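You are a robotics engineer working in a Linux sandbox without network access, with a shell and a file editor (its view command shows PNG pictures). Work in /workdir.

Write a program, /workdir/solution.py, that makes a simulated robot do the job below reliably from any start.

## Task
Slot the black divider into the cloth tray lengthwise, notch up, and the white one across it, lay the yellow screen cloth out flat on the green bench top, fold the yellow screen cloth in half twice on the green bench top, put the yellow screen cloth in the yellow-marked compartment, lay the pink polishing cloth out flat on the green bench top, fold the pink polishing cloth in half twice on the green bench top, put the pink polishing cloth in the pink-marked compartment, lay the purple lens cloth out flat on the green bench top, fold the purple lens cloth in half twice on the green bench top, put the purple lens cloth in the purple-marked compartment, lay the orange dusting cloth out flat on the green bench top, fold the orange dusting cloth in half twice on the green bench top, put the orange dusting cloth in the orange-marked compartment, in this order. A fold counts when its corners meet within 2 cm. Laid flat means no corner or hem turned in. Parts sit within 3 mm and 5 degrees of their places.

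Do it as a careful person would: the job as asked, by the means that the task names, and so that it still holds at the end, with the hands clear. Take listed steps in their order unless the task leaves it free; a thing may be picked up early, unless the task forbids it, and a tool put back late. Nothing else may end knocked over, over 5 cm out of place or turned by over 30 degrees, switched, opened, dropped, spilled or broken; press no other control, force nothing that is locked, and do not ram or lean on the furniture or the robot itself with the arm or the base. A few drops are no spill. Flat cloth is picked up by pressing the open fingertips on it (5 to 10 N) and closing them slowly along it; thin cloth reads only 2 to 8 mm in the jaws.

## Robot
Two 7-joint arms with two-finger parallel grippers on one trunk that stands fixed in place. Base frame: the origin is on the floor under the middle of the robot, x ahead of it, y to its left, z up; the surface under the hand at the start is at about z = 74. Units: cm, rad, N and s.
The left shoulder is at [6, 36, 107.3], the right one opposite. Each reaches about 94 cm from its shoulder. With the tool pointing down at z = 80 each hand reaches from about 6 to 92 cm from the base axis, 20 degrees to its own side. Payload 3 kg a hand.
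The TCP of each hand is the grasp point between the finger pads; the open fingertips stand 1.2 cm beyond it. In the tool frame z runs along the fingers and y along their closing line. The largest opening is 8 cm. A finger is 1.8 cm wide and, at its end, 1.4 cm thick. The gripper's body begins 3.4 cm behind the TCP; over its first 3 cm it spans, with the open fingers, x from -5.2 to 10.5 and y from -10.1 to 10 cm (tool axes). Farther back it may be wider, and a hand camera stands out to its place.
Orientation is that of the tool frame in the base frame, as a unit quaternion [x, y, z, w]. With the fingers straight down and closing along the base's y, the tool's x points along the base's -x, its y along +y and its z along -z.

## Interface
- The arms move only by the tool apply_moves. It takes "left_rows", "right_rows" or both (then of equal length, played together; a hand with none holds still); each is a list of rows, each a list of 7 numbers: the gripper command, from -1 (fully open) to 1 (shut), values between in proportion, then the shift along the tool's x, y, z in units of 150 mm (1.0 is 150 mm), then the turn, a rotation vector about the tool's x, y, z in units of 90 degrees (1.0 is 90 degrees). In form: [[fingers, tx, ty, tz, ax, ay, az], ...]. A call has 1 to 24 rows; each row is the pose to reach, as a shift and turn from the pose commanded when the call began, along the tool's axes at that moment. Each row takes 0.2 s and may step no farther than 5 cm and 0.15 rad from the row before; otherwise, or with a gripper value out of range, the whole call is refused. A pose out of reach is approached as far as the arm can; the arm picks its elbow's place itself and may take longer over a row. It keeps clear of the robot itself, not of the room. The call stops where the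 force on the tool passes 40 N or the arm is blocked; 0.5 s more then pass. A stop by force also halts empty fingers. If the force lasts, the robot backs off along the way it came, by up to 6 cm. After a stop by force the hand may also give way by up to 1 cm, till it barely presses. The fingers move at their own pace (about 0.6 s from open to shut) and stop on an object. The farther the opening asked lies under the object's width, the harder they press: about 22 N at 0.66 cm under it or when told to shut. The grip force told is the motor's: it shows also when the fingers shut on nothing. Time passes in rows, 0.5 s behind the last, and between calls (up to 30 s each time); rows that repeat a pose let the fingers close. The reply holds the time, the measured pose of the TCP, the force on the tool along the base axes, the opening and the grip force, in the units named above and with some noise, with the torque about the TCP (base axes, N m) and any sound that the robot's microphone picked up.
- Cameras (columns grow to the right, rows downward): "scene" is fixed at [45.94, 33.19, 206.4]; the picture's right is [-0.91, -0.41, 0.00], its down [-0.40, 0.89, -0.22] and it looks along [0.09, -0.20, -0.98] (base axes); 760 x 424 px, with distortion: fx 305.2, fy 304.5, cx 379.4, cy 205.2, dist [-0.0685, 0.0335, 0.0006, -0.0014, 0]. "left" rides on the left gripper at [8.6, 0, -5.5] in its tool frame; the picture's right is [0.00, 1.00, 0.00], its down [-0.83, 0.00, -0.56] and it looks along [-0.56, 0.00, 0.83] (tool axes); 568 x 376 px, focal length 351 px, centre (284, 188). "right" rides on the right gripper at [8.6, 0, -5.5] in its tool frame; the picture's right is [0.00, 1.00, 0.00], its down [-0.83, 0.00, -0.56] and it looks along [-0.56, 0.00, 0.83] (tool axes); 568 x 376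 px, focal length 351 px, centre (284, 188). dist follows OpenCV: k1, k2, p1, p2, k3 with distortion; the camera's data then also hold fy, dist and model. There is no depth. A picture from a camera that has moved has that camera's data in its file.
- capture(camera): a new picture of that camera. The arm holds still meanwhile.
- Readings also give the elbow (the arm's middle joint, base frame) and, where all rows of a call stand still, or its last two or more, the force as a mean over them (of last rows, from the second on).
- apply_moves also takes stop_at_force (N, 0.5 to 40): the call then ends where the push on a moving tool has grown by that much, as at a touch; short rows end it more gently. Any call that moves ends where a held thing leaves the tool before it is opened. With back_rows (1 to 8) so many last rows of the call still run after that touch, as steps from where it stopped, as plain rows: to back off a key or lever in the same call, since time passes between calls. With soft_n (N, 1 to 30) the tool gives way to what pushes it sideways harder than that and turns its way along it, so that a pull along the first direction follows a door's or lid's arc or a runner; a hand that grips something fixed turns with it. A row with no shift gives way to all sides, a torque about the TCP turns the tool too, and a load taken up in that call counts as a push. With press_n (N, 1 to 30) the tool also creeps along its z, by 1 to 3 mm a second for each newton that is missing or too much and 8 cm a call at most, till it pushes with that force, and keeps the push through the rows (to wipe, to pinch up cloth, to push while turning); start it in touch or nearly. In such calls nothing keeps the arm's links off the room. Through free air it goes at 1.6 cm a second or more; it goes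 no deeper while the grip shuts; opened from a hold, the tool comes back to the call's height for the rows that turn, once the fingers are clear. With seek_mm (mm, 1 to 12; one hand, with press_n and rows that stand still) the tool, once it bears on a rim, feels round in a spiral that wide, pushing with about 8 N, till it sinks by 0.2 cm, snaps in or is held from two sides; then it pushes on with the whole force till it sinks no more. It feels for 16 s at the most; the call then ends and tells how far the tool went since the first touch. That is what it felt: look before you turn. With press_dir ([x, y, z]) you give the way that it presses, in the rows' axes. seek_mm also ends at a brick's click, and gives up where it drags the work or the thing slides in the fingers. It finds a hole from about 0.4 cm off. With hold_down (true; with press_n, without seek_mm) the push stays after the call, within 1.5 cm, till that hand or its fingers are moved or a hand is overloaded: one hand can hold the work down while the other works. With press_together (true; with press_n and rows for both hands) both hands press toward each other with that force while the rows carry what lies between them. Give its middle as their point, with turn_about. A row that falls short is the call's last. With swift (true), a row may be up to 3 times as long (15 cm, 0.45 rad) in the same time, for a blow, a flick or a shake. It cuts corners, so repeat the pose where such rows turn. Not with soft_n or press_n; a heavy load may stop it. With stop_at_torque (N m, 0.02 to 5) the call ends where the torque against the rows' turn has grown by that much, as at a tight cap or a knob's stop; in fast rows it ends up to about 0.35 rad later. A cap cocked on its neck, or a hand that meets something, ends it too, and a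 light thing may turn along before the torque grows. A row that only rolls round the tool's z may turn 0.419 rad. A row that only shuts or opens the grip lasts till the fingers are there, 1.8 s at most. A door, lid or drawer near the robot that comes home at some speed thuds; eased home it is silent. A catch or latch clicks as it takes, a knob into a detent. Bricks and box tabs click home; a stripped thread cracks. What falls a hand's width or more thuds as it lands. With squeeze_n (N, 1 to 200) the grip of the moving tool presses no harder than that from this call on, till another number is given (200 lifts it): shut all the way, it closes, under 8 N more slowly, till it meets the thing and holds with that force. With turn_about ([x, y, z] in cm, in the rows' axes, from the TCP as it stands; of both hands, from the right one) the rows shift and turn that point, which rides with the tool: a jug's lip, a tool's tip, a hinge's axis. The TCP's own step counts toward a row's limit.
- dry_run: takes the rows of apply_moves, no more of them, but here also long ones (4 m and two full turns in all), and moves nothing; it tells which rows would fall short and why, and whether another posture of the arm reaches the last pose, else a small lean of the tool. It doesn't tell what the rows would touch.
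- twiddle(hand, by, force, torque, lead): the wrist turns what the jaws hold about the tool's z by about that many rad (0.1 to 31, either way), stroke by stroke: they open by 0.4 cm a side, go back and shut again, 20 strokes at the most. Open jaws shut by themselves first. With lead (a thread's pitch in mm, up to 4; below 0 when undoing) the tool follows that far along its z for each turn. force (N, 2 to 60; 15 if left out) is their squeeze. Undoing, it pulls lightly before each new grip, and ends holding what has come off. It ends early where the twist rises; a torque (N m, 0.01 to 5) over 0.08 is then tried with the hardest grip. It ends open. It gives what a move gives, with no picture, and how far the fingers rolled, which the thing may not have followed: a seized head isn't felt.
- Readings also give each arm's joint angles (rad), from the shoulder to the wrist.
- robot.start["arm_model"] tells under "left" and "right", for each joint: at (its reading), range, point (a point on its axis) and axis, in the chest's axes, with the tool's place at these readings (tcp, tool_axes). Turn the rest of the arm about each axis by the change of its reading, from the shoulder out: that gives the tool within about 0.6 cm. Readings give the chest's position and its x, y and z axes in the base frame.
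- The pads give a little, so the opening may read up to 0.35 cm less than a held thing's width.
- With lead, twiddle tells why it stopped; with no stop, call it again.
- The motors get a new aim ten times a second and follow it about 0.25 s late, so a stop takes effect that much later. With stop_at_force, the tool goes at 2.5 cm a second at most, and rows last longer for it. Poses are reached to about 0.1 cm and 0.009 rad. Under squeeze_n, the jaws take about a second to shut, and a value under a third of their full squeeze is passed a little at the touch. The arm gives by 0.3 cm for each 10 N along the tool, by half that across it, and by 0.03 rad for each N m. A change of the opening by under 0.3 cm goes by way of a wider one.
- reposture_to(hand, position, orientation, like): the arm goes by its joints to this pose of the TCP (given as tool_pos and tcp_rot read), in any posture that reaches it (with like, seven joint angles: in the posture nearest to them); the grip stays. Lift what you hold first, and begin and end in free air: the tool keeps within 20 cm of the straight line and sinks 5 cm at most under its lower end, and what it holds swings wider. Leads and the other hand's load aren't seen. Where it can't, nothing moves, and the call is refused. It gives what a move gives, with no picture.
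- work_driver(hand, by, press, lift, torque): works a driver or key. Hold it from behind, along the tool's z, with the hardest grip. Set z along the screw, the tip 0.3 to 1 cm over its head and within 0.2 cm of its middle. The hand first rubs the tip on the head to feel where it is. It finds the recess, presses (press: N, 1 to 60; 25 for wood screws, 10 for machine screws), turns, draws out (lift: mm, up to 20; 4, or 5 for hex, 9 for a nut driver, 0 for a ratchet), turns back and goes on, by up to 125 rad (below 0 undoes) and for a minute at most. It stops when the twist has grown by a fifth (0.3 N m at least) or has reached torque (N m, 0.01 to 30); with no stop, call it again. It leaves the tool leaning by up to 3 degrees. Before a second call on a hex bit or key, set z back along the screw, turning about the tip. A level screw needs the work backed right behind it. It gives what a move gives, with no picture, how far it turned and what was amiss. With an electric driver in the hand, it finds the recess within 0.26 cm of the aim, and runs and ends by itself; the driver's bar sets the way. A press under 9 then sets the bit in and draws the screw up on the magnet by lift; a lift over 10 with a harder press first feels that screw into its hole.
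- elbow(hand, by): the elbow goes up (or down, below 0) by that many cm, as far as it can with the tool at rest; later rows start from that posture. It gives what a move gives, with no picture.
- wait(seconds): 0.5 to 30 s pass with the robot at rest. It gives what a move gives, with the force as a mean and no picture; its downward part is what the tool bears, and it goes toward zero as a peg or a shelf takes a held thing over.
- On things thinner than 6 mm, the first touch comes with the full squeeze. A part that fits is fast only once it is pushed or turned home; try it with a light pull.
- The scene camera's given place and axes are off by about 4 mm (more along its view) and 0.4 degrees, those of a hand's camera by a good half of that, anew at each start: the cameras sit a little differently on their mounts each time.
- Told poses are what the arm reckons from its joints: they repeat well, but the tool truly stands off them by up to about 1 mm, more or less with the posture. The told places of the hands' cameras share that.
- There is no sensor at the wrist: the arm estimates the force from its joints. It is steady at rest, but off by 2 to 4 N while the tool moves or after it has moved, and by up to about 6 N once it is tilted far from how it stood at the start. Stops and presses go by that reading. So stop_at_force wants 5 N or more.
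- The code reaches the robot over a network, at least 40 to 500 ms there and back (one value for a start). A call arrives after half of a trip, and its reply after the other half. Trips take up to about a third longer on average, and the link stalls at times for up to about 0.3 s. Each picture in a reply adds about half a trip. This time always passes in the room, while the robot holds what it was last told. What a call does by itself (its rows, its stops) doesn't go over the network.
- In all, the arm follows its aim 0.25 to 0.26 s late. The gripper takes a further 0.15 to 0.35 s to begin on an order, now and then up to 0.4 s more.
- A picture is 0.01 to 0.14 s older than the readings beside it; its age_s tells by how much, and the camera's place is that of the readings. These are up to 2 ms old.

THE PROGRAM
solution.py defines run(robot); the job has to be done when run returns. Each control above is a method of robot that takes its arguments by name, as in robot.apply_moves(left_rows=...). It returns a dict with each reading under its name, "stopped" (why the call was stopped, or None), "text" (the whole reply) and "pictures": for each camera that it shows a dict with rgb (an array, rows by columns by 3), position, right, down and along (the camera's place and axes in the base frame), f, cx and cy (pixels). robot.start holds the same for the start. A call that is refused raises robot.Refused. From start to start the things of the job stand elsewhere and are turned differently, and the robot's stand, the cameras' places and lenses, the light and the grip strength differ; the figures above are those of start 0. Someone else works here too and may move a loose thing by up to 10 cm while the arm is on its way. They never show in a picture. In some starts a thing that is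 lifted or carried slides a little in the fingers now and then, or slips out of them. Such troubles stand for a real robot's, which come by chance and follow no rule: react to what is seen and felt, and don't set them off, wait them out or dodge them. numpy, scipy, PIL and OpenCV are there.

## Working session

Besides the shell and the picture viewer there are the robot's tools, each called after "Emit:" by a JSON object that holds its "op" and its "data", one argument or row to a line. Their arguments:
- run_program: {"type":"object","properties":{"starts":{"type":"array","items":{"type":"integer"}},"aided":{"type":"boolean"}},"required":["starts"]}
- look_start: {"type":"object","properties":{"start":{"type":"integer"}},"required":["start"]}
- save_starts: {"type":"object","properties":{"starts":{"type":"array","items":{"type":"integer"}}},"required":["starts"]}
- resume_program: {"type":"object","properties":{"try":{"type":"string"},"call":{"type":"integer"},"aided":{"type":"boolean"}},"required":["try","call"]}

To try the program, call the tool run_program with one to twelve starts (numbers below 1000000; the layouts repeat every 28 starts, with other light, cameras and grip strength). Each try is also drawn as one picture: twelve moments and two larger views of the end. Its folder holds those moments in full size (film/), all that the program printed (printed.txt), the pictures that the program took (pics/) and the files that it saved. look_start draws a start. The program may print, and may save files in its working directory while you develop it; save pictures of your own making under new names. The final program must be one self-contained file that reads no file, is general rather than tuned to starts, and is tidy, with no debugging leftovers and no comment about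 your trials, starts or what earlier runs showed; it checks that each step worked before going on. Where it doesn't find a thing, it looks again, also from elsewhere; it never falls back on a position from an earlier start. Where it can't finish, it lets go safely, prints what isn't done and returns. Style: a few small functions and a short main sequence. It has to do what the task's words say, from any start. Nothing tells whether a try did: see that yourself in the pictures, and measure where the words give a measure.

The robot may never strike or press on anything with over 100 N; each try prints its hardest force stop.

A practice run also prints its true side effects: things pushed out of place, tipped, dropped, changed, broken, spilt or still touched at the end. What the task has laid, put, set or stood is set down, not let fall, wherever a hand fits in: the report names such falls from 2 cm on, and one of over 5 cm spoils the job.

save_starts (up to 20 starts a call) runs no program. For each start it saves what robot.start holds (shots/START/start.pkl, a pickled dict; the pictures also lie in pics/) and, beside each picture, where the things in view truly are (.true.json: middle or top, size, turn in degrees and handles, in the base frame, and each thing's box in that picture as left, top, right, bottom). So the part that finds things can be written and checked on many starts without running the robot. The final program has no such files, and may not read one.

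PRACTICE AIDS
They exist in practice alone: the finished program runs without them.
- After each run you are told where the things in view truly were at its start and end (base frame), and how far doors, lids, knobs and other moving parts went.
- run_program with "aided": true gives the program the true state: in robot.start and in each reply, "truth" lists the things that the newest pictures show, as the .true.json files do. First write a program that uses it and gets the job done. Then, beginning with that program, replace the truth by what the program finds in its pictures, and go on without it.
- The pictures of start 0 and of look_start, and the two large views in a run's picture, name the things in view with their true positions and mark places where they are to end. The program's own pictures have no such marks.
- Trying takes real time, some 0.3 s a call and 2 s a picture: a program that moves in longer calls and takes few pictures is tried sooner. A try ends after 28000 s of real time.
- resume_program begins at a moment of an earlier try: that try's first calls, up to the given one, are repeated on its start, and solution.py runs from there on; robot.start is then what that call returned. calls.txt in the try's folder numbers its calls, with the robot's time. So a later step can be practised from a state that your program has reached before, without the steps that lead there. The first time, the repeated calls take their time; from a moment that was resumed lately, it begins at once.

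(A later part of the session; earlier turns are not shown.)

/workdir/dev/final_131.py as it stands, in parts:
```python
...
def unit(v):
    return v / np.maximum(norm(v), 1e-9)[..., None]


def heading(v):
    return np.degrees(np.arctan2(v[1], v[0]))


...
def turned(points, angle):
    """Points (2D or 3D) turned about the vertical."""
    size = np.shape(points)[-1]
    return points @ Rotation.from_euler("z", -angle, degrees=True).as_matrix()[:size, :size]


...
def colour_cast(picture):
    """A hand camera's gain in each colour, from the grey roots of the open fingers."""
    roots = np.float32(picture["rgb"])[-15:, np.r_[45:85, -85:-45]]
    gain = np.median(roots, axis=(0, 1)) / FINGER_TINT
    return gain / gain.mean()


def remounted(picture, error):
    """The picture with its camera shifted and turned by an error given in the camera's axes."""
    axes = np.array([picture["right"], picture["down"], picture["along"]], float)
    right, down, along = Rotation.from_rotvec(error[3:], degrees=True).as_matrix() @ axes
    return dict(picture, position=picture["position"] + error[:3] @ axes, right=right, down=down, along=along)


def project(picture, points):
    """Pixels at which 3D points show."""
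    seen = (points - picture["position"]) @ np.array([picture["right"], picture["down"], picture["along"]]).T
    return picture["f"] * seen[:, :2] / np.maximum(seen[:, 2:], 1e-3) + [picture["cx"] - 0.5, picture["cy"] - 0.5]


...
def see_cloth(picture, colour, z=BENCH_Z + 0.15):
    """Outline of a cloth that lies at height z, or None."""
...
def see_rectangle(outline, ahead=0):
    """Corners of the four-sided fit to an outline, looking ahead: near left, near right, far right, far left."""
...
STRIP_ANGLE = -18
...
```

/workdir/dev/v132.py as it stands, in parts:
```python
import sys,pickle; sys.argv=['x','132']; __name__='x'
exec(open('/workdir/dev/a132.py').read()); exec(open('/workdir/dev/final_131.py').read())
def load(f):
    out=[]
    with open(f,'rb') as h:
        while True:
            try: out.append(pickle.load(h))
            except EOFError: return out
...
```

View /workdir/view/f2_132.png

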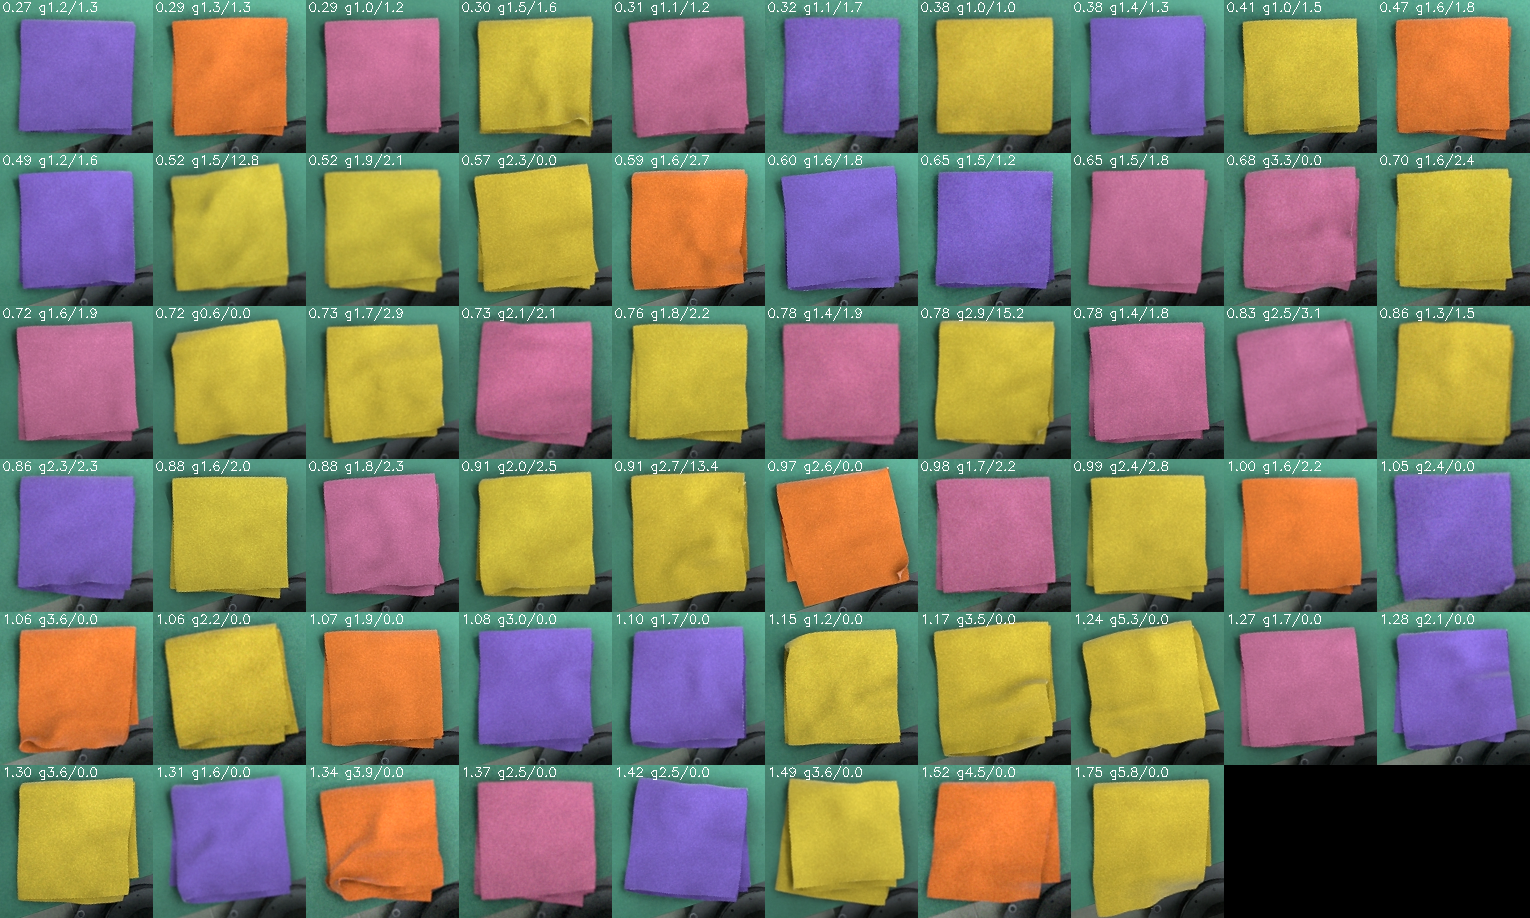

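```bash
cd /workdir; cat > /tmp/b.py <<'EOF'
import pickle,numpy as np
np.set_printoptions(precision=2,suppress=True,linewidth=230,sign=' ')
R=pickle.load(open('/tmp/R132.pkl','rb'))
top=lambda d,k:d[k][:2].mean(0); bot=lambda d,k:d[k][2:].mean(0)
f=lambda v:'('+' '.join('%4.1f'%x for x in v)+')'
for d in sorted(R,key=lambda d:(top(d,'folded')-bot(d,'folded'))@[1,-1,0]):
    hand=d['moved']+[2.87,.63]
    print('%.2f'%d['ms'],d['f'][-3:],d['col'][:2],'f',f((top(d,'folded')-bot(d,'folded'))[:2]),'mv',f(d['moved']),'botL',f(bot(d,'land')),'ingrip',f(top(d,'land')-[*hand,0]),'topO-L',f((top(d,'opened')-top(d,'land'))[:2]),'botO-L',f((bot(d,'opened')-bot(d,'land'))[:2]),'strip',f(top(d,'strip')[:2]),'s1',f(d['s1']),d['miss'],d['lw'])
EOF
python3 /tmp/b.py
```

```text
1.52 303 or f (-1.9  2.7) mv ( 1.1 -0.0) botL ( 1.1 -0.1  0.3) ingrip ( 0.0 -0.0  2.1) topO-L (-4.7  2.0) botO-L (-0.1 -0.0) strip (-0.6  0.1) s1 (12.8 25.7 12.5 24.7) 0 0.3
1.06 286 or f (-2.5  1.7) mv ( 1.2 -0.1) botL ( 1.3 -0.5  0.3) ingrip (-0.0  0.5  2.6) topO-L (-4.0  0.2) botO-L (-0.2  0.0) strip (-0.3  0.5) s1 (12.5 25.3 12.6 24.3) 1 0.22
1.24 287 ye f (-2.3  1.6) mv ( 1.9 -1.3) botL ( 1.7 -0.3  0.5) ingrip (-0.1  1.4  2.5) topO-L (-4.1  0.6) botO-L ( 0.1 -0.2) strip ( 0.0  0.7) s1 (12.7 25.7 12.1 24.8) 0 0.57
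1.75 287 ye f (-2.0  1.8) mv ( 1.8 -0.3) botL ( 1.9  0.1  0.2) ingrip ( 0.0 -0.2  2.5) topO-L (-4.9  1.2) botO-L ( 0.0  0.0) strip ( 0.1  0.4) s1 (12.8 25.5 12.3 25.0) 0 0.22
1.30 289 ye f (-2.4  1.3) mv ( 1.5 -0.6) botL ( 1.4 -0.3  0.2) ingrip ( 0.2 -0.2  1.9) topO-L (-3.2  0.9) botO-L ( 0.0 -0.0) strip (-0.2  0.3) s1 (12.6 25.1 12.3 25.0) 0 0.22
1.17 287 ye f (-2.2  0.8) mv ( 1.8 -0.2) botL ( 2.2  0.0  0.2) ingrip ( 0.1  0.8  2.2) topO-L (-3.2 -0.3) botO-L ( 0.0  0.0) strip (-0.1  0.5) s1 (12.7 25.9 12.5 24.9) 0 0.23
1.42 284 pu f (-1.2  1.5) mv ( 0.9 -0.4) botL ( 1.1 -0.3  0.5) ingrip (-0.1  0.3  2.0) topO-L (-3.1  0.5) botO-L (-0.0  0.1) strip (-0.2  0.2) s1 (12.6 25.4 12.2 24.8) 0 0.65
0.78 285 ye f (-1.5  1.1) mv ( 1.1 -0.0) botL ( 1.2 -0.1  0.3) ingrip ( 0.4  0.1  2.0) topO-L (-3.8  0.4) botO-L (-0.3  0.1) strip (-0.8  0.6) s1 (12.5 25.2 12.3 24.6) 0 0.23
0.91 287 ye f (-2.1  0.4) mv ( 1.4 -0.2) botL ( 2.0  0.1  0.7) ingrip ( 0.1  0.1  2.6) topO-L (-3.2 -0.2) botO-L (-0.0 -0.1) strip (-0.1  0.5) s1 (12.8 25.5 12.8 24.9) 1 0.21
0.68 288 pi f (-1.8  0.4) mv ( 1.7 -0.3) botL ( 0.9 -0.3  0.1) ingrip (-0.2  0.9  3.0) topO-L (-4.0 -0.8) botO-L ( 0.0  0.1) strip (-0.1  0.1) s1 (12.4 25.1 12.4 24.2) 0 0.22
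0.59 283 or f (-1.2  0.4) mv ( 1.4 -0.0) botL ( 1.2 -0.3  0.7) ingrip (-0.0 -0.3  1.7) topO-L (-1.5  0.2) botO-L (-0.1  0.1) strip (-0.1  0.2) s1 (12.5 25.0 12.4 24.4) 0 0.31
0.86 281 ye f (-0.7  0.8) mv ( 0.4 -0.0) botL ( 0.2  0.2  0.2) ingrip ( 0.1 -0.3  1.7) topO-L (-2.8  0.8) botO-L ( 0.0 -0.0) strip (-0.1  0.1) s1 (12.7 25.2 12.4 25.0) 0 0.22
1.05 281 pu f (-1.3  0.1) mv ( 0.7 -0.0) botL ( 0.7  0.2  0.6) ingrip ( 0.1 -0.1  1.6) topO-L (-3.5 -0.2) botO-L (-0.1 -0.0) strip (-0.8  0.1) s1 (12.7 25.8 12.3 24.5) 0 0.2
0.73 303 pi f (-0.8  0.5) mv ( 0.2 -0.0) botL ( 0.6  0.6  0.6) ingrip ( 0.0  0.0  1.7) topO-L (-2.5 -0.3) botO-L (-0.3 -0.4) strip (-0.2  0.2) s1 (12.6 25.4 12.4 24.8) 0 0.24
0.65 289 pu f (-0.5  0.8) mv ( 0.9 -0.2) botL ( 0.9 -0.1  0.4) ingrip ( 0.0  0.1  2.0) topO-L (-2.6  0.2) botO-L ( 0.0  0.0) strip (-0.1  0.1) s1 (12.5 25.1 12.3 24.7) 0 0.67
1.10 291 pu f (-0.4  0.6) mv ( 0.9 -0.0) botL ( 0.4  0.3  0.2) ingrip (-0.0 -0.4  1.9) topO-L (-2.5  0.9) botO-L ( 0.0  0.0) strip ( 0.1  0.2) s1 (12.4 25.1 12.3 24.1) 0 0.8
0.52 282 ye f (-0.8  0.1) mv ( 1.0 -0.4) botL ( 1.1 -0.5  0.5) ingrip ( 0.2 -0.1  2.2) topO-L (-3.3 -0.2) botO-L (-0.1  0.0) strip (-0.3  0.5) s1 (12.7 25.0 12.3 24.8) 1 0.26
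0.97 283 or f (-1.0 -0.5) mv ( 2.7 -1.4) botL ( 2.7 -1.3  0.5) ingrip (-0.2  1.9  2.6) topO-L (-2.8 -2.8) botO-L ( 0.0 -0.1) strip (-0.8  0.9) s1 (12.4 24.9 12.2 24.6) 0 0.45
0.91 284 ye f (-0.8 -0.3) mv ( 0.4 -0.0) botL ( 0.2  0.4  0.2) ingrip (-0.1 -0.3  2.0) topO-L (-2.5  0.0) botO-L ( 0.1  0.0) strip (-0.3  0.0) s1 (12.7 25.3 12.8 25.0) 0 1.09
0.65 280 pi f (-0.2  0.1) mv ( 0.4 -0.0) botL (-0.5  0.1  0.2) ingrip ( 0.1 -0.3  1.7) topO-L (-2.8 -0.1) botO-L ( 0.0  0.0) strip (-0.2  0.0) s1 (12.5 25.1 12.3 24.6) 0 0.24
0.60 283 pu f ( 0.0  0.3) mv ( 1.1 -0.4) botL ( 1.1 -0.3  0.2) ingrip ( 0.1 -0.2  2.1) topO-L (-2.3  0.1) botO-L (-0.1  0.0) strip ( 0.0  0.0) s1 (12.6 25.0 12.2 24.5) 0 0.81
0.29 280 or f (-0.2 -0.0) mv ( 0.8 -0.0) botL ( 0.1  0.3  0.2) ingrip ( 0.1 -0.6  1.8) topO-L (-2.5  0.2) botO-L (-0.1  0.0) strip (-0.3 -0.1) s1 (12.5 25.2 12.2 24.6) 0 0.24
0.38 284 pu f (-0.3 -0.3) mv ( 0.7 -0.0) botL ( 0.4  0.3  0.6) ingrip ( 0.1 -0.5  1.6) topO-L (-2.1 -0.1) botO-L ( 0.0 -0.0) strip (-0.2  0.0) s1 (12.6 25.4 12.4 24.9) 0 0.21
0.38 303 ye f ( 0.3  0.2) mv ( 0.7 -0.0) botL ( 0.3  0.1  0.2) ingrip (-0.1  0.2  1.6) topO-L (-1.9 -0.2) botO-L (-0.1  0.1) strip (-0.2  0.2) s1 (12.6 25.2 12.6 24.9) 0 0.24
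0.72 285 ye f ( 0.2  0.1) mv ( 0.7  0.0) botL ( 1.0 -0.5  0.2) ingrip ( 0.0 -0.5  2.0) topO-L (-1.6 -0.2) botO-L ( 0.0  0.0) strip (-0.4  0.2) s1 (12.6 25.2 12.4 24.6) 1 0.23
1.06 303 ye f ( 0.4  0.2) mv ( 1.4 -0.9) botL ( 1.1 -0.8  0.1) ingrip ( 0.0  0.2  2.2) topO-L (-2.5  0.1) botO-L (-0.1  0.0) strip (-0.6  0.3) s1 (12.9 25.2 12.5 25.1) 0 0.21
0.29 291 pi f ( 0.5  0.1) mv ( 0.4 -0.0) botL ( 0.1  0.3  0.1) ingrip (-0.0 -0.0  1.6) topO-L (-2.0  0.3) botO-L ( 0.0  0.0) strip (-0.2  0.5) s1 (12.5 25.1 12.2 24.5) 1 0.16
0.49 291 pu f ( 0.2 -0.2) mv ( 1.1 -0.1) botL ( 0.5  0.2  0.2) ingrip ( 0.0 -0.3  2.0) topO-L (-2.5 -0.0) botO-L ( 0.0  0.0) strip (-0.1  0.1) s1 (12.4 25.1 12.3 24.3) 0 0.34
0.70 288 ye f ( 0.0 -0.4) mv ( 0.8 -0.0) botL (-0.2  0.5  0.5) ingrip ( 0.0 -0.4  1.9) topO-L (-2.8 -0.0) botO-L (-0.1  0.0) strip ( 0.0  0.1) s1 (12.6 25.1 12.2 24.2) 0 0.22
0.47 289 or f ( 0.4 -0.0) mv ( 0.2 -0.0) botL ( 0.2  0.2  0.5) ingrip ( 0.1 -0.4  1.9) topO-L (-2.0  0.0) botO-L (-0.2  0.2) strip (-0.0 -0.2) s1 (12.6 25.1 12.2 24.7) 0 0.22
0.30 286 ye f ( 0.8  0.4) mv ( 0.7 -0.0) botL ( 0.2  0.1  0.2) ingrip (-0.1  0.2  2.2) topO-L (-2.0  0.1) botO-L (-0.1  0.0) strip (-0.3  0.2) s1 (12.6 25.2 12.5 24.5) 0 0.25
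0.83 282 pi f ( 0.7  0.0) mv ( 1.5 -1.2) botL ( 0.8 -1.0  0.1) ingrip ( 0.0  0.1  2.4) topO-L (-2.2 -0.3) botO-L (-0.0  0.1) strip (-0.2  0.2) s1 (12.6 25.1 12.4 24.8) 0 0.23
0.78 289 pi f ( 0.4 -0.2) mv ( 0.7 -0.3) botL ( 0.6  0.1  0.5) ingrip ( 0.1 -0.1  2.1) topO-L (-2.0 -0.3) botO-L (-0.2  0.1) strip (-0.2  0.2) s1 (12.7 25.3 12.2 24.5) 0 0.26
1.34 303 or f (-0.1 -0.7) mv ( 1.0 -0.1) botL ( 1.6  0.3  0.9) ingrip ( 0.0 -0.1  2.2) topO-L (-1.8 -0.2) botO-L (-0.1 -0.0) strip (-0.5  0.1) s1 (12.4 25.1 12.5 23.7) 0 0.86
1.15 289 ye f ( 0.4 -0.3) mv ( 0.5 -0.0) botL ( 0.5  0.3  0.8) ingrip ( 0.2 -0.3  1.8) topO-L (-2.1 -0.1) botO-L (-0.2 -0.1) strip (-0.3  0.1) s1 (12.7 25.5 12.4 24.6) 0 0.22
0.27 280 pu f ( 0.8  0.1) mv ( 0.3 -0.0) botL (-0.1 -0.1  0.2) ingrip ( 0.1 -0.4  2.0) topO-L (-1.6  0.1) botO-L (-0.1  0.1) strip (-0.6  0.1) s1 (12.3 24.9 12.2 24.5) 1 0.48
0.31 286 pi f ( 0.7 -0.1) mv ( 0.5 -0.0) botL ( 0.1  0.1  0.2) ingrip (-0.1 -0.1  2.0) topO-L (-2.1  0.1) botO-L ( 0.0  0.0) strip (-0.3  0.3) s1 (12.6 25.1 12.5 24.7) 0 0.62
0.32 303 pu f ( 0.5 -0.3) mv ( 0.2 -0.0) botL (-0.1  0.2  0.5) ingrip (-0.1 -0.4  2.1) topO-L (-1.8 -0.0) botO-L (-0.1  0.0) strip (-0.5  0.3) s1 (12.7 25.2 12.3 25.0) 0 0.65
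0.41 289 ye f ( 0.6 -0.2) mv ( 0.4 -0.1) botL ( 0.3  0.1  0.0) ingrip ( 0.2 -0.2  2.1) topO-L (-1.8 -0.2) botO-L (-0.1  0.0) strip (-0.7  0.2) s1 (12.6 24.9 12.4 24.8) 1 0.89
1.08 291 pu f ( 0.8 -0.4) mv ( 1.1 -0.1) botL ( 0.0  0.7  0.2) ingrip ( 0.0 -0.3  1.7) topO-L (-2.1  0.1) botO-L ( 0.0  0.1) strip ( 0.1  0.1) s1 (12.5 25.1 12.3 24.4) 0 0.8
0.86 286 pu f ( 0.8 -0.3) mv ( 0.6 -0.0) botL (-0.4  0.8 -0.1) ingrip (-0.0 -0.2  1.8) topO-L (-2.4  0.3) botO-L (-0.0  0.1) strip (-0.3  0.1) s1 (12.6 25.4 12.2 24.3) 0 0.39
0.78 281 pi f ( 0.9 -0.3) mv ( 0.5 -0.0) botL (-0.1  0.5  0.2) ingrip ( 0.1 -0.4  1.9) topO-L (-1.8  0.0) botO-L ( 0.1 -0.1) strip (-0.2  0.1) s1 (12.9 25.6 12.3 24.9) 0 0.22
0.88 283 ye f ( 0.7 -0.6) mv ( 0.3 -0.0) botL (-0.2  0.5  0.2) ingrip ( 0.2 -0.3  2.3) topO-L (-2.1 -0.3) botO-L (-0.1  0.0) strip ( 0.1  0.1) s1 (12.8 25.0 12.3 24.8) 0 0.78
0.57 287 ye f ( 0.7 -0.6) mv ( 1.0 -0.4) botL ( 0.5  0.5  0.7) ingrip ( 0.1  0.1  1.8) topO-L (-2.1 -0.6) botO-L (-0.1 -0.1) strip (-0.2  0.6) s1 (12.7 25.3 12.3 25.2) 0 0.2
0.88 283 pi f ( 0.8 -0.6) mv ( 0.8 -0.0) botL ( 0.7  0.1  0.5) ingrip ( 0.1 -0.1  2.4) topO-L (-1.8 -0.3) botO-L (-0.0 -0.0) strip (-0.2  0.0) s1 (12.5 25.3 12.3 23.9) 0 0.25
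1.31 282 pu f ( 0.4 -1.0) mv ( 0.9 -0.0) botL ( 0.3  0.5  0.3) ingrip (-0.0  0.2  2.1) topO-L (-2.1 -1.3) botO-L (-0.1 -0.1) strip (-0.6 -0.1) s1 (12.5 25.2 12.1 24.6) 0 0.21
0.52 282 ye f ( 1.0 -0.5) mv ( 0.3 -0.0) botL ( 0.0  0.2  0.6) ingrip ( 0.2 -0.4  2.0) topO-L (-1.8 -0.2) botO-L (-0.0  0.0) strip (-0.2  0.0) s1 (12.8 25.1 12.6 25.0) 0 0.96
0.72 284 pi f ( 1.0 -0.6) mv ( 0.3 -0.0) botL ( 0.2  0.1  0.3) ingrip ( 0.0 -0.4  1.3) topO-L (-1.1 -0.3) botO-L ( 0.0  0.0) strip (-0.2  0.2) s1 (12.6 25.4 12.4 24.7) 0 0.31
0.99 291 ye f ( 0.6 -1.0) mv ( 0.4 -0.0) botL (-0.7  0.8  0.1) ingrip (-0.1 -0.6  1.6) topO-L (-2.5  0.1) botO-L ( 0.1  0.0) strip (-0.0  0.2) s1 (12.6 24.8 12.4 24.5) 0 0.24
0.73 285 ye f ( 1.0 -0.8) mv ( 0.7 -0.0) botL ( 0.6  0.0  0.6) ingrip ( 0.1 -0.1  1.1) topO-L (-0.8 -0.8) botO-L (-0.1 -0.1) strip (-0.2 -0.2) s1 (12.6 25.2 12.3 24.6) 0 0.23
1.00 291 or f ( 1.1 -0.8) mv ( 0.4 -0.0) botL (-0.2  0.4  0.2) ingrip ( 0.1 -0.1  1.9) topO-L (-1.5 -0.6) botO-L (-0.0  0.0) strip (-0.0  0.1) s1 (12.5 25.1 12.1 24.6) 0 0.26
0.76 280 ye f ( 1.2 -0.8) mv ( 1.2 -0.1) botL ( 0.2  0.6  0.7) ingrip ( 0.1 -0.3  1.0) topO-L (-1.6 -0.5) botO-L (-0.1 -0.1) strip (-0.1  0.1) s1 (12.6 25.0 12.4 24.3) 0 0.84
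0.98 288 pi f ( 1.2 -0.8) mv ( 0.7 -0.0) botL (-0.2  0.4  0.2) ingrip ( 0.1 -0.7  2.1) topO-L (-1.9  0.1) botO-L ( 0.0  0.0) strip (-0.6  0.1) s1 (12.6 25.0 12.1 24.3) 0 0.25
1.07 283 or f ( 1.1 -0.9) mv ( 0.4 -0.0) botL ( 0.1  0.2  0.2) ingrip ( 0.1 -1.0  1.2) topO-L (-1.1 -0.2) botO-L ( 0.1  0.0) strip ( 0.1  0.1) s1 (12.4 25.1 12.3 24.2) 0 0.22
1.27 284 pi f ( 1.2 -0.9) mv ( 0.6 -0.4) botL ( 0.2  0.1  0.6) ingrip ( 0.1 -0.3  1.5) topO-L (-1.4 -0.3) botO-L ( 0.0  0.0) strip ( 0.0  0.1) s1 (12.4 25.2 12.5 24.9) 0 0.81
1.37 281 pi f ( 1.2 -1.1) mv ( 0.4 -0.0) botL (-0.3  0.7  0.4) ingrip ( 0.1 -0.6  1.5) topO-L (-1.7 -0.3) botO-L (-0.0  0.0) strip (-0.8  0.2) s1 (12.8 25.5 12.4 24.9) 0 0.81
1.28 291 pu f ( 1.0 -1.2) mv ( 1.2 -0.2) botL ( 0.2  0.3 -0.0) ingrip ( 0.1 -0.6  2.0) topO-L (-1.8 -0.6) botO-L (-0.0  0.1) strip ( 0.1  0.3) s1 (12.2 25.2 12.2 23.8) 0 0.2
1.49 285 ye f ( 2.2 -1.5) mv ( 1.3 -0.2) botL ( 0.7  0.4  0.0) ingrip ( 0.0 -0.2  1.6) topO-L (-1.2 -0.5) botO-L ( 0.0  0.0) strip (-0.2 -0.2) s1 (12.2 25.9 12.3 23.6) 0 0.32
```

```bash
cd /workdir; cat > /tmp/c.py <<'EOF'
import pickle,numpy as np
exec(open('/workdir/dev/final_131.py').read())
np.set_printoptions(precision=2,suppress=True,linewidth=230,sign=' ')
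R=pickle.load(open('/tmp/R132.pkl','rb'))
top=lambda d,k:d[k][:2].mean(0); bot=lambda d,k:d[k][2:].mean(0)
def pic(r): return dict(r['pic'],rgb=cv2.imdecode(r['pic']['rgb'],1))
T=[]
for d in R:
    o=see_cloth(pic(d['f1']),d['col'],74.3); box=see_rectangle(o,STRIP_ANGLE); al=unit(box[2]+box[3]-box[0]-box[1]); d['box']=box; d['al']=al
    d['f']=(top(d,'folded')-bot(d,'folded'))[:2]
def tile(d,key,S=9):
    r=d[key]; p=pic(r); z=74.3; n=19*S; a=heading(d['al'])
    g=turned((np.mgrid[0:n,0:n].reshape(2,-1).T-n/2)/-S+[6.3,6.2],a)+d['box'][1]
    px=np.float32(project(p,np.column_stack([g,np.full(len(g),z)]))).reshape(n,n,2)
    im=cv2.remap(p['rgb'],px,None,cv2.INTER_LINEAR)[...,::-1].copy(); im=np.clip(im*(120/im.mean()),0,255).astype(np.uint8)
    q=lambda v:np.int32((n/2-S*(v-[6.3,6.2]))[...,::-1])
    cv2.polylines(im,[q(turned(d['box']-d['box'][1],-a))],True,(255,255,255),1)
    for i,c in enumerate(d['folded']): cv2.circle(im,tuple(q(c[:2]).tolist()),2,(0,0,255) if i<2 else (255,0,0),-1)
    cv2.putText(im,'%.2f mv%.1f lw%.2f'%(d['ms'],d['moved'][0],d['lw']),(2,11),0,.42,(255,255,255),1); return im
T=[tile(d,'rec') for d in sorted(R,key=lambda d:d['moved'][0])]; T+=[T[0]*0]*(-len(T)%9)
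cv2.imwrite('/workdir/view/f2_132b.png',np.vstack([np.hstack(T[i:i+9]) for i in range(0,len(T),9)]))
Y=np.array([d['f'] for d in R])
for name,X in dict(mv=[[d['moved'][0]] for d in R],mvxy=[d['moved'] for d in R],bot=[bot(d,'land')[:1] for d in R],botxy=[bot(d,'land')[:2] for d in R],botz=[[bot(d,'land')[0],top(d,'land')[2]] for d in R],mvz=[[d['moved'][0],top(d,'land')[2]] for d in R],all=[[d['moved'][0],*bot(d,'land')[:2],top(d,'land')[2]] for d in R]).items():
    X=np.column_stack([X,np.ones(len(R))]); w=np.linalg.lstsq(X,Y,rcond=None)[0]; print(name,w.T.round(2).tolist(),(Y-X@w).std(0),Y.std(0))
EOF
python3 /tmp/c.py
```

```text
mv [[-1.19, 0.99], [0.56, -0.48]] [ 0.95  0.76] [ 1.13  0.81]
mvxy [[-1.55, -0.8, 1.17], [0.67, 0.24, -0.54]] [ 0.94  0.76] [ 1.13  0.81]
bot [[-1.13, 0.59], [0.62, -0.35]] [ 0.81  0.69] [ 1.13  0.81]
botxy [[-1.22, -0.22, 0.66], [0.52, -0.28, -0.26]] [ 0.8   0.68] [ 1.13  0.81]
botz [[-0.96, -0.58, 1.62], [0.5, 0.41, -1.09]] [ 0.79  0.67] [ 1.13  0.81]
mvz [[-0.82, -0.98, 2.57], [0.28, 0.72, -1.65]] [ 0.9   0.72] [ 1.13  0.81]
all [[0.27, -1.22, -0.38, -0.7, 1.82], [-0.5, 0.7, -0.23, 0.42, -0.76]] [ 0.77  0.65] [ 1.13  0.81]
```

View /workdir/view/f2_132b.png

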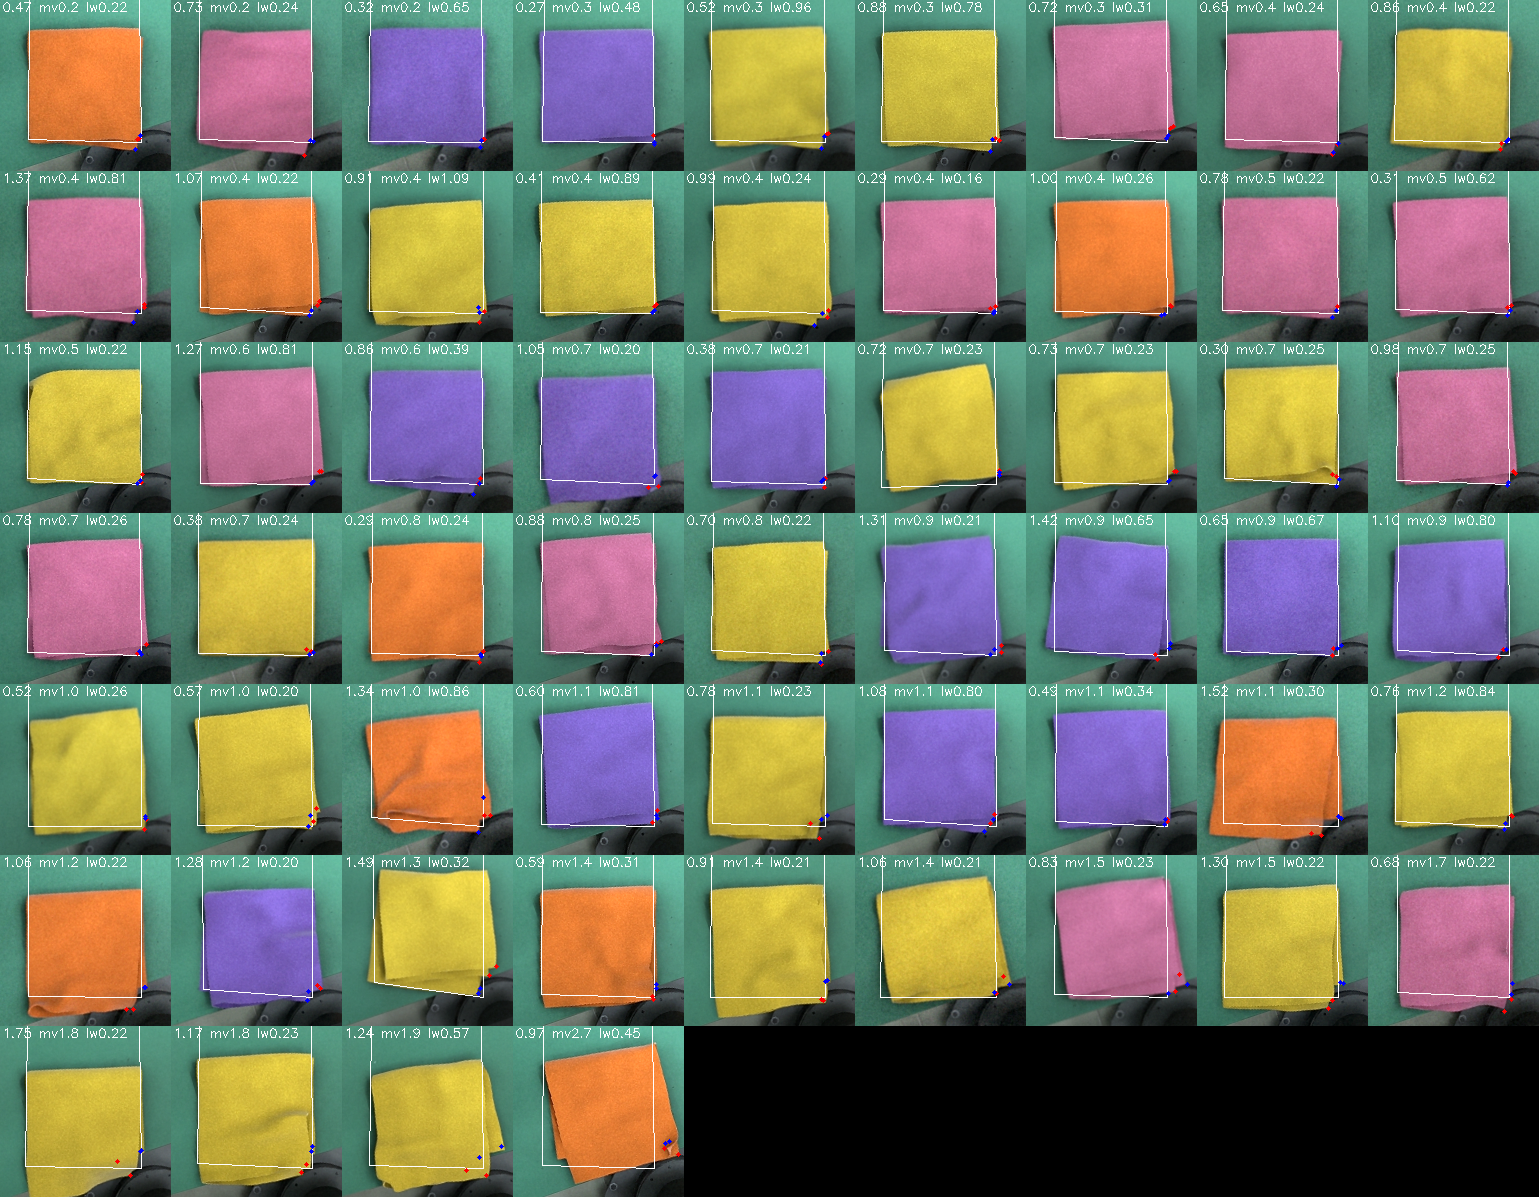

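```bash
cd /workdir; grep -n capture runs/132_start291/calls.txt | head -5; ls runs/132_start291/pics | head -8; ls runs/132_start291/pics | wc -l; grep -c capture runs/132_start291/calls.txt; cat runs/132_start291/pics/$(ls runs/132_start291/pics | grep json | sed -n 20p); grep calib runs/132_start291/log.txt
```

```text
2:2 2.4 s capture
4:4 4.9 s capture
6:6 7.3 s capture
8:8 9.7 s capture
12:12 17.3 s capture
000_left.json
000_left.png
000_right.json
000_right.png
000_scene.json
000_scene.png
002_right.json
002_right.png
348
171
{"position": [37.21, -32.01, 123.4], "right": [-0.1244, 0.9922, -0.0017], "down": [0.9799, 0.1231, 0.1571], "along": [0.1561, 0.0179, -0.9876], "f": 350.9, "cx": 284.0, "cy": 188.0, "age_s": 0.031}calib right 12 [-0.2  -0.06 -0.03  0.05  0.09 -0.  ] rms 0.05 tray [ 44.9  -31.05]
calib left 12 [ 0.01  0.22 -0.03  0.08 -0.15 -0.06] rms 0.06 tray [ 44.89 -31.13]
```

```bash
cd /workdir; cat > dev/p132.py <<'EOF'
import pickle,json,glob,os,numpy as np
exec(open('/workdir/dev/final_131.py').read())
np.set_printoptions(precision=2,suppress=True,linewidth=230,sign=' ')
R=pickle.load(open('/tmp/R132.pkl','rb'))
top=lambda d,k:d[k][:2].mean(0); bot=lambda d,k:d[k][2:].mean(0)
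def pic(r): return dict(r['pic'],rgb=cv2.imdecode(r['pic']['rgb'],1))
def getpic(run,n,h='right'):
    b=f'/workdir/runs/{run}/'; p={k:np.array(v) for k,v in json.load(open(f'{b}pics/{n:03d}_{h}.json')).items()}
    m=np.array(re.search('calib '+h+r' \d+ \[(.*?)\]',open(b+'log.txt').read())[1].split(),float)
    cast=colour_cast(dict(rgb=cv2.imread(f'{b}pics/000_{h}.png')[...,::-1]))
    return dict(remounted(p,m),rgb=np.uint8(np.clip(cv2.imread(f'{b}pics/{n:03d}_{h}.png')[...,::-1]/cast+.5,0,255)))
for d in R:
    o=see_cloth(pic(d['f1']),d['col'],74.3); box=see_rectangle(o,STRIP_ANGLE); d['box']=box; d['al']=unit(box[2]+box[3]-box[0]-box[1]); d['o1']=o
    d['e']=(top(d,'folded')-bot(d,'folded'))[:2]
    caps=[int(l.split()[0]) for l in open(f"/workdir/runs/{d['f']}/calls.txt") if 'capture' in l and float(l.split()[1])<d['pre']['t']-1]
    d['aim']=getpic(d['f'],caps[-1]); d['sc']=getpic(d['f'],caps[-2])
def sheet(T,n,name):
    T=T+[T[0]*0]*(-len(T)%n); cv2.imwrite(f'/workdir/view/{name}.png',np.vstack([np.hstack(T[i:i+n]) for i in range(0,len(T),n)]))
EOF
cat > /tmp/d.py <<'EOF'
exec(open('/workdir/dev/p132.py').read())
S=sorted(R,key=lambda d:d['e']@[1,-1]); S=S[:10:2]+S[12:46:7]+S[48::2]
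def t(d,k):
    im=d[k]['rgb'][...,::-1].copy(); im=np.clip(im*(110/im.mean()),0,255).astype(np.uint8)
    if k=='aim': cv2.polylines(im,[np.int32(project(d[k],np.column_stack([d['box'],[74.3]*4])))],True,(255,255,255),1)
    im=cv2.resize(im[::-1,::-1],None,fx=.55,fy=.55,interpolation=cv2.INTER_AREA); cv2.putText(im,'%s z%.1f b%.1f'%(d['e'].round(1),top(d,'land')[2],bot(d,'land')[0]),(2,200),0,.45,(255,255,255),1); return im
sheet([t(d,'aim') for d in S]+[t(d,'sc')[:130] for d in S][:0],5,'aim')
sheet([t(d,'sc')[:150] for d in S],5,'sc')
cv2.imwrite('/workdir/view/aim.png',np.vstack([cv2.imread('/workdir/view/aim.png'),cv2.imread('/workdir/view/sc.png')]))
EOF
python3 /tmp/d.py
```

```text
Traceback (most recent call last):
  File "/tmp/d.py", line 1, in <module>
    exec(open('/workdir/dev/p132.py').read())
    ~~~~^^^^^^^^^^^^^^^^^^^^^^^^^^^^^^^^^^^^^
  File "<string>", line 16, in <module>
  File "<string>", line 8, in getpic
FileNotFoundError: [Errno 2] No such file or directory: '/workdir/runs/132_start280/pics/258_right.json'
```

View /workdir/view/aim.png

```text
The path /workdir/view/aim.png does not exist. Please provide a valid path.
```

```bash
cd /workdir; grep capture runs/132_start280/calls.txt | cut -d' ' -f1 | tr '\n' ' '; echo; ls runs/132_start280/pics | grep png | sed 's/_\(.\).*/\1/' | tr '\n' ' '
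```

```text
2 5 7 9 13 15 17 21 23 26 28 31 42 44 46 59 60 62 65 67 81 89 91 93 95 97 108 121 130 132 134 136 138 146 148 150 152 154 163 171 173 175 177 179 186 188 190 192 194 204 217 230 247 252 258 275 284 286 289 293 304 307 315 317 319 321 323 331 333 335 337 339 348 361 374 389 394 400 416 424 427 430 435 446 449 456 458 460 462 464 471 473 475 477 479 488 502 515 532 545 550 556 573 582 584 587 591 602 605 613 615 617 619 621 628 630 632 634 636 643 645 647 649 651 661 674 687 704 709 715 732 741 743 746 750 761 
000l 000r 000s 002r 006r 008r 011r 016l 018l 021l 026r 028r 032r 034r 039l 054r 056r 059r 077r 078r 080r 084r 086r 103l 114r 116r 118r 121r 123r 137l 153l 163r 165r 168r 170r 172r 181l 184l 186l 188l 190l 200l 210r 212r 214r 216r 218r 226l 228l 230l 232l 234l 245l 260l 274l 292r 298r 304r 322r 332r 334r 337r 341r 353r 356l 365r 367r 369r 371r 373r 382l 384l 386l 388l 390l 400l 414l 428l 443r 449r 455r 472r 480r 483r 486r 491r 503r 506l 513r 515r 517r 520r 522r 529l 531l 533l 535l 537l 547l 561l 575l 592r 606r 611r 617r 635r 644r 646r 649r 653r 665r 668l 676r 678r 680r 682r 684r 692r 694r 696r 698r 700r 707l 709l 711l 713l 715l 725l 739l 752l 770r 775r 781r 798r 808r 810r 813r 817r 828r 
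```

```bash
cd /workdir; python3 - <<'EOF'
s=open('dev/p132.py').read()
s=s.replace("    d['aim']=getpic","    caps=sorted(int(os.path.basename(x).split('_')[0]) for x in glob.glob(f\"/workdir/runs/{d['f']}/pics/*.png\"))[3:][:len(caps)]\n    d['aim']=getpic")
open('dev/p132.py','w').write(s)
EOF
python3 /tmp/d.py
```

```text
(no output)
```

View /workdir/view/aim.png

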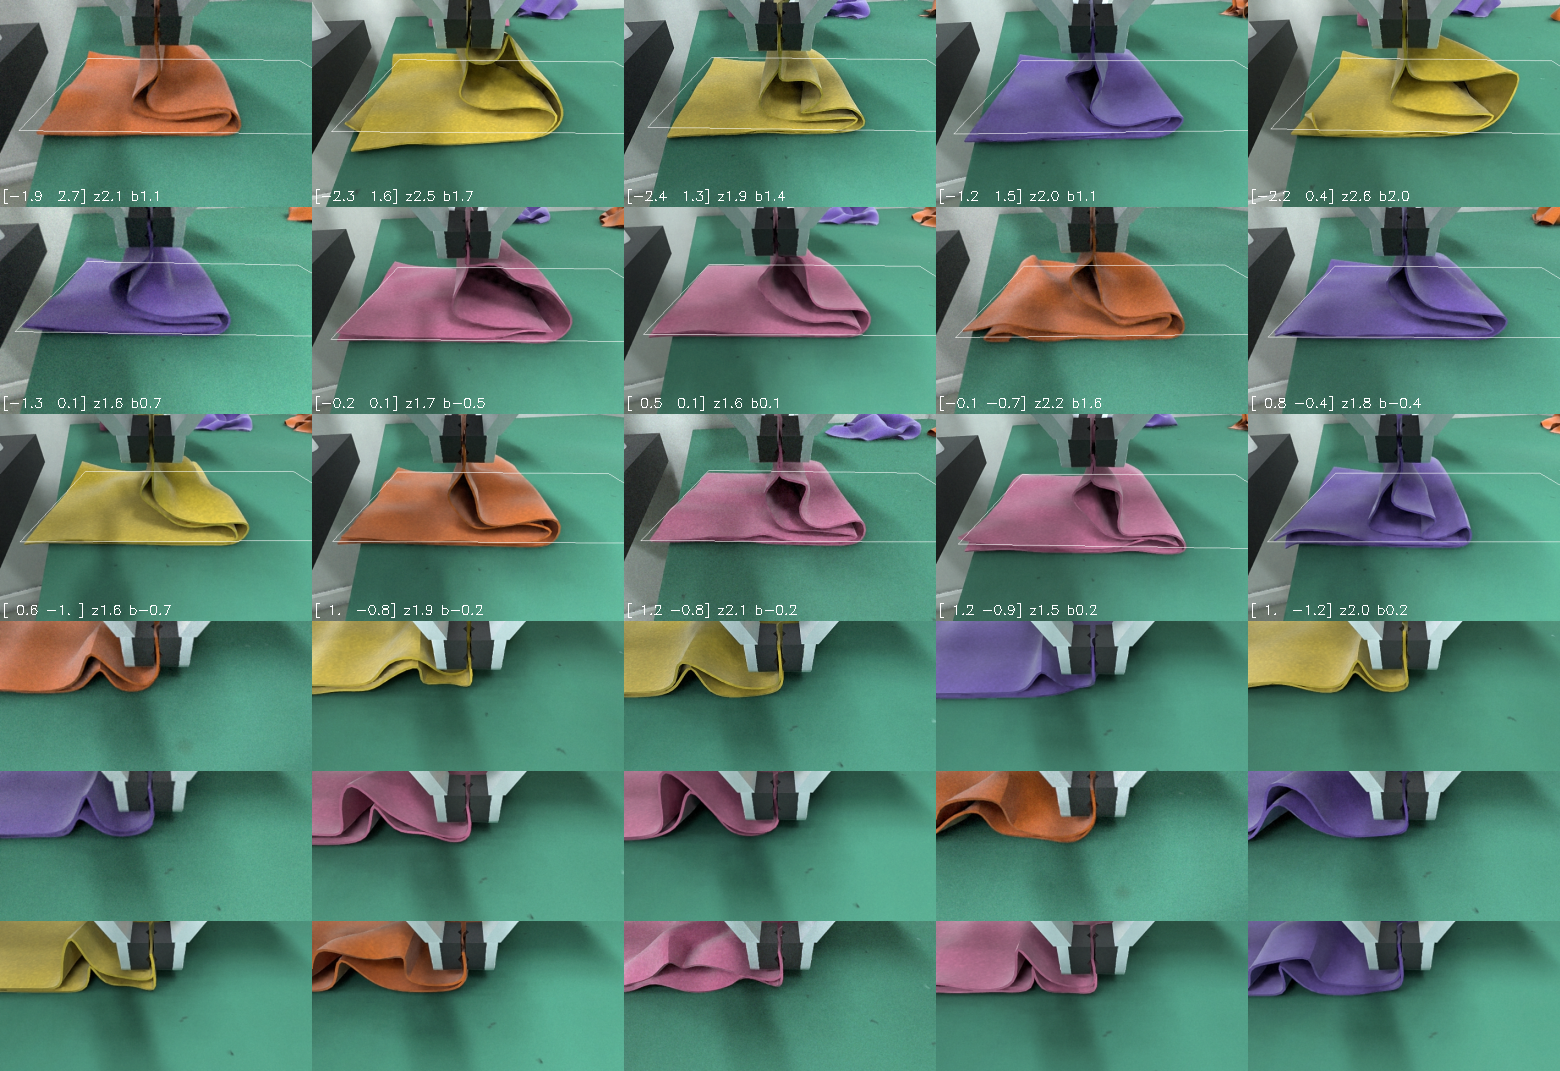

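```bash
cd /workdir; for n in $(seq 100 128); do f=$(ls -d runs/${n}_* 2>/dev/null | head -1); [ -n "$f" ] && echo $n $(cat runs/${n}_*/log.txt 2>/dev/null | grep -c "rel folded") $(grep -o 'arc(box.*\|arc(corner.*\|"land", [^)]*\|arc=[^]]*]\|last=[^]]*]' $f/solution.py | grep -v "steps" | sed 's/TUNE//; s/ //g' | tr '\n' ' '); done | cut -c1-330
```

```text
100 0 "land",box[1],along
101 0 "land",[[3.4,-0.9],[2.4,0.9]] arc(box[:2],(0.03,2),(0.12,5),(0.3,7.5),(0.55,8),(0.75,6)) "land",box[1],along
102 0 "land",[[3.2,-0.9],[1.8,0.9]] arc(box[:2],(0.03,2),(0.12,5),(0.3,7.5),(0.55,8),(0.75,6)) "land",box[1],along
103 0 "land",[[3.2,-0.9],[1.8,0.9]] arc(box[:2],(0.03,2),(0.12,5),(0.3,7.5),(0.55,8),(0.75,6)) "land",box[1],along
104 0 "land",[[3.2,-0.9],[1.8,0.9]] arc(box[:2],(0.03,2),(0.12,5),(0.3,7.5),(0.55,8),(0.75,6)) "land",box[1],along
105 0 "land",[[3.2,-0.9],[1.8,0.9]] arc(box[:2],(0.03,2),(0.12,5),(0.3,7.5),(0.55,8),(0.75,6)) "land",box[1],along
106 0 "land",[[3.2,-0.9],[1.8,0.9]] arc(box[:2],(0.03,2),(0.12,5),(0.3,7.5),(0.55,8),(0.75,6)) "land",box[1],along
107 0 "land",[[3.2,-0.9],[1.8,0.9]] arc(box[:2],(0.03,2),(0.12,5),(0.3,7.5),(0.55,8),(0.75,6)) "land",box[1],along
108 0 "land",[[2.3,-0.9],[0.9,0.9]] arc(box[:2],(0.03,2),(0.12,5),(0.3,7.5),(0.55,8),(0.75,6)) "land",box[1],along
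109 1 "land",[[2.5,-0.9],[1.3,0.9]] arc(box[:2],(0.03,2),(0.12,5),(0.3,7.5),(0.55,8),(0.75,6)) "land",box[1],along
110 5 "land",[[2.5,-0.9],[1.3,0.9]] arc(box[:2],(0.03,2),(0.12,5),(0.3,7.5),(0.55,8),(0.75,6)) "land",box[1],along
111 1 "land",[[2.5,-0.9],[1.3,0.9]] arc(box[:2],(0.03,2),(0.12,5),(0.3,7.5),(0.55,8),(0.75,6)) "land",box[1],along
112 0 "land",[[2.5,-0.9],[1.5,0.9]] "land",box[1],along
113 0 "land",[[2.5,-0.9],[1.5,0.9]] "land",box[1],along
114 1 "land",[[2.5,-0.9],[1.5,0.9]] "land",box[1],along
115 0 "land",[[2.5,-0.9],[1.5,0.9]] "land",box[1],along
116 0 "land",[[2.5,-0.9],[1.5,0.9]] "land",box[1],along
117 1 "land",[[2,-0.9],[1.5,0.9]] arc(box[1],(0.05,2),(0.16,5),(0.33,7.5),(0.55,8),(0.75,6)) arc(corner,(0.88,3.5),(0.96,2),(1,1.1)) "land",box[1],along
118 1 "land",[[2,-0.9],[1.5,0.9]] arc(box[1],(0.05,2),(0.16,5),(0.33,7.5),(0.55,8),(0.75,6)) arc(corner,(0.88,3.5),(0.96,2),(1,1.1)) "land",box[1],along
119 0 "land",[[2,-0.9],[1.5,0.9]] arc(box[1],(0.05,2),(0.16,5),(0.33,7.5),(0.55,8),(0.75,6)) arc(corner,(0.88,3.5),(0.96,2),(1,1.1)) "land",box[1],along
120 6 "land",[[2,-0.9],[1.5,0.9]] arc(box[1],(0.05,2),(0.16,5),(0.33,7.5),(0.55,8),(0.75,6)) arc(corner,(0.88,3.5),(0.96,2),(1,1.1)) "land",box[1],along
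121 9 "land",[[2,-0.9],[2.2,0.7]] arc(box[1],(0.06,3),(0.24,7),(0.43,11),(0.56,14)) arc(box[1],(0.64,10.5),(0.76,6)) arc(corner,(0.88,3.5),(0.96,2),(1,1.1)) "land",box[1],along
122 1 "land",[[2,-0.6],[2.6,0.7]] arc(box[1],*("arc",[(0.06,3),(0.2,6),(0.33,6),(0.62,3.4),(0.75,2.6)])) arc(corner,(0.85,2),(0.96,1.3),(1,1.1)) "land",box[1],along
123 1 "land",[[2.1,-0.6],[1.3,1]] arc(box[1],*("arc",[(0.05,2),(0.16,5),(0.33,7.5),(0.55,8),(0.75,6)])) arc(corner,(0.88,3.5),(0.96,2),(1,1.1)) "land",box[1],along
124 8 "land",[[2.1,-0.6],[1.7,1]] arc(box[1],*("arc",[(0.08,2),(0.22,5),(0.37,7.5),(0.55,7.5),(0.72,5.5)])) arc(corner,(0.84,3),(0.93,1.4),(1,0.9)) "land",box[1],along
125 1 "land",[[2.3,-0.6],[2.1,0.8]] arc(box[1],*("arc",[(0.08,2),(0.22,5),(0.37,7.5),(0.55,7.5),(0.72,5.5)])) arc(corner,(0.84,3),(0.93,1.4),(1,0.9)) "land",box[1],along
126 12 "land",[[2.3,-0.6],[2.1,0.8]] arc(box[1],*("arc",[(0.08,2),(0.22,5),(0.37,7.5),(0.55,7.5),(0.72,5.5)])) arc(corner,(0.84,3),(0.93,1.4),(1,0.9)) "land",box[1],along
127 16 "land",[[2.6,-0.6],[2.7,0.8]] arc(box[1],*("arc",[(0.08,2),(0.22,5),(0.37,7.5),(0.55,7.5),(0.72,5.5)])) arc(corner,(0.84,3),(0.93,1.4),(1,0.9)) "land",box[1],along
128 27 "land",[[2.95,-0.7],[3.05,0.5]] arc(box[1],*("arc",[(0.08,2),(0.22,5),(0.37,7.5),(0.55,7.5),(0.72,5.5)])) arc(corner,*("last",[(0.84,3),(0.93,1.4),(1,0.9)])) "land",box[1],along arc=[(0.08,2),(0.22,5),(0.37,7.5),(0.52,7),(0.66,5.2)] last=[(0.78,3),(0.88,1.5),(1,0.9)]
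```

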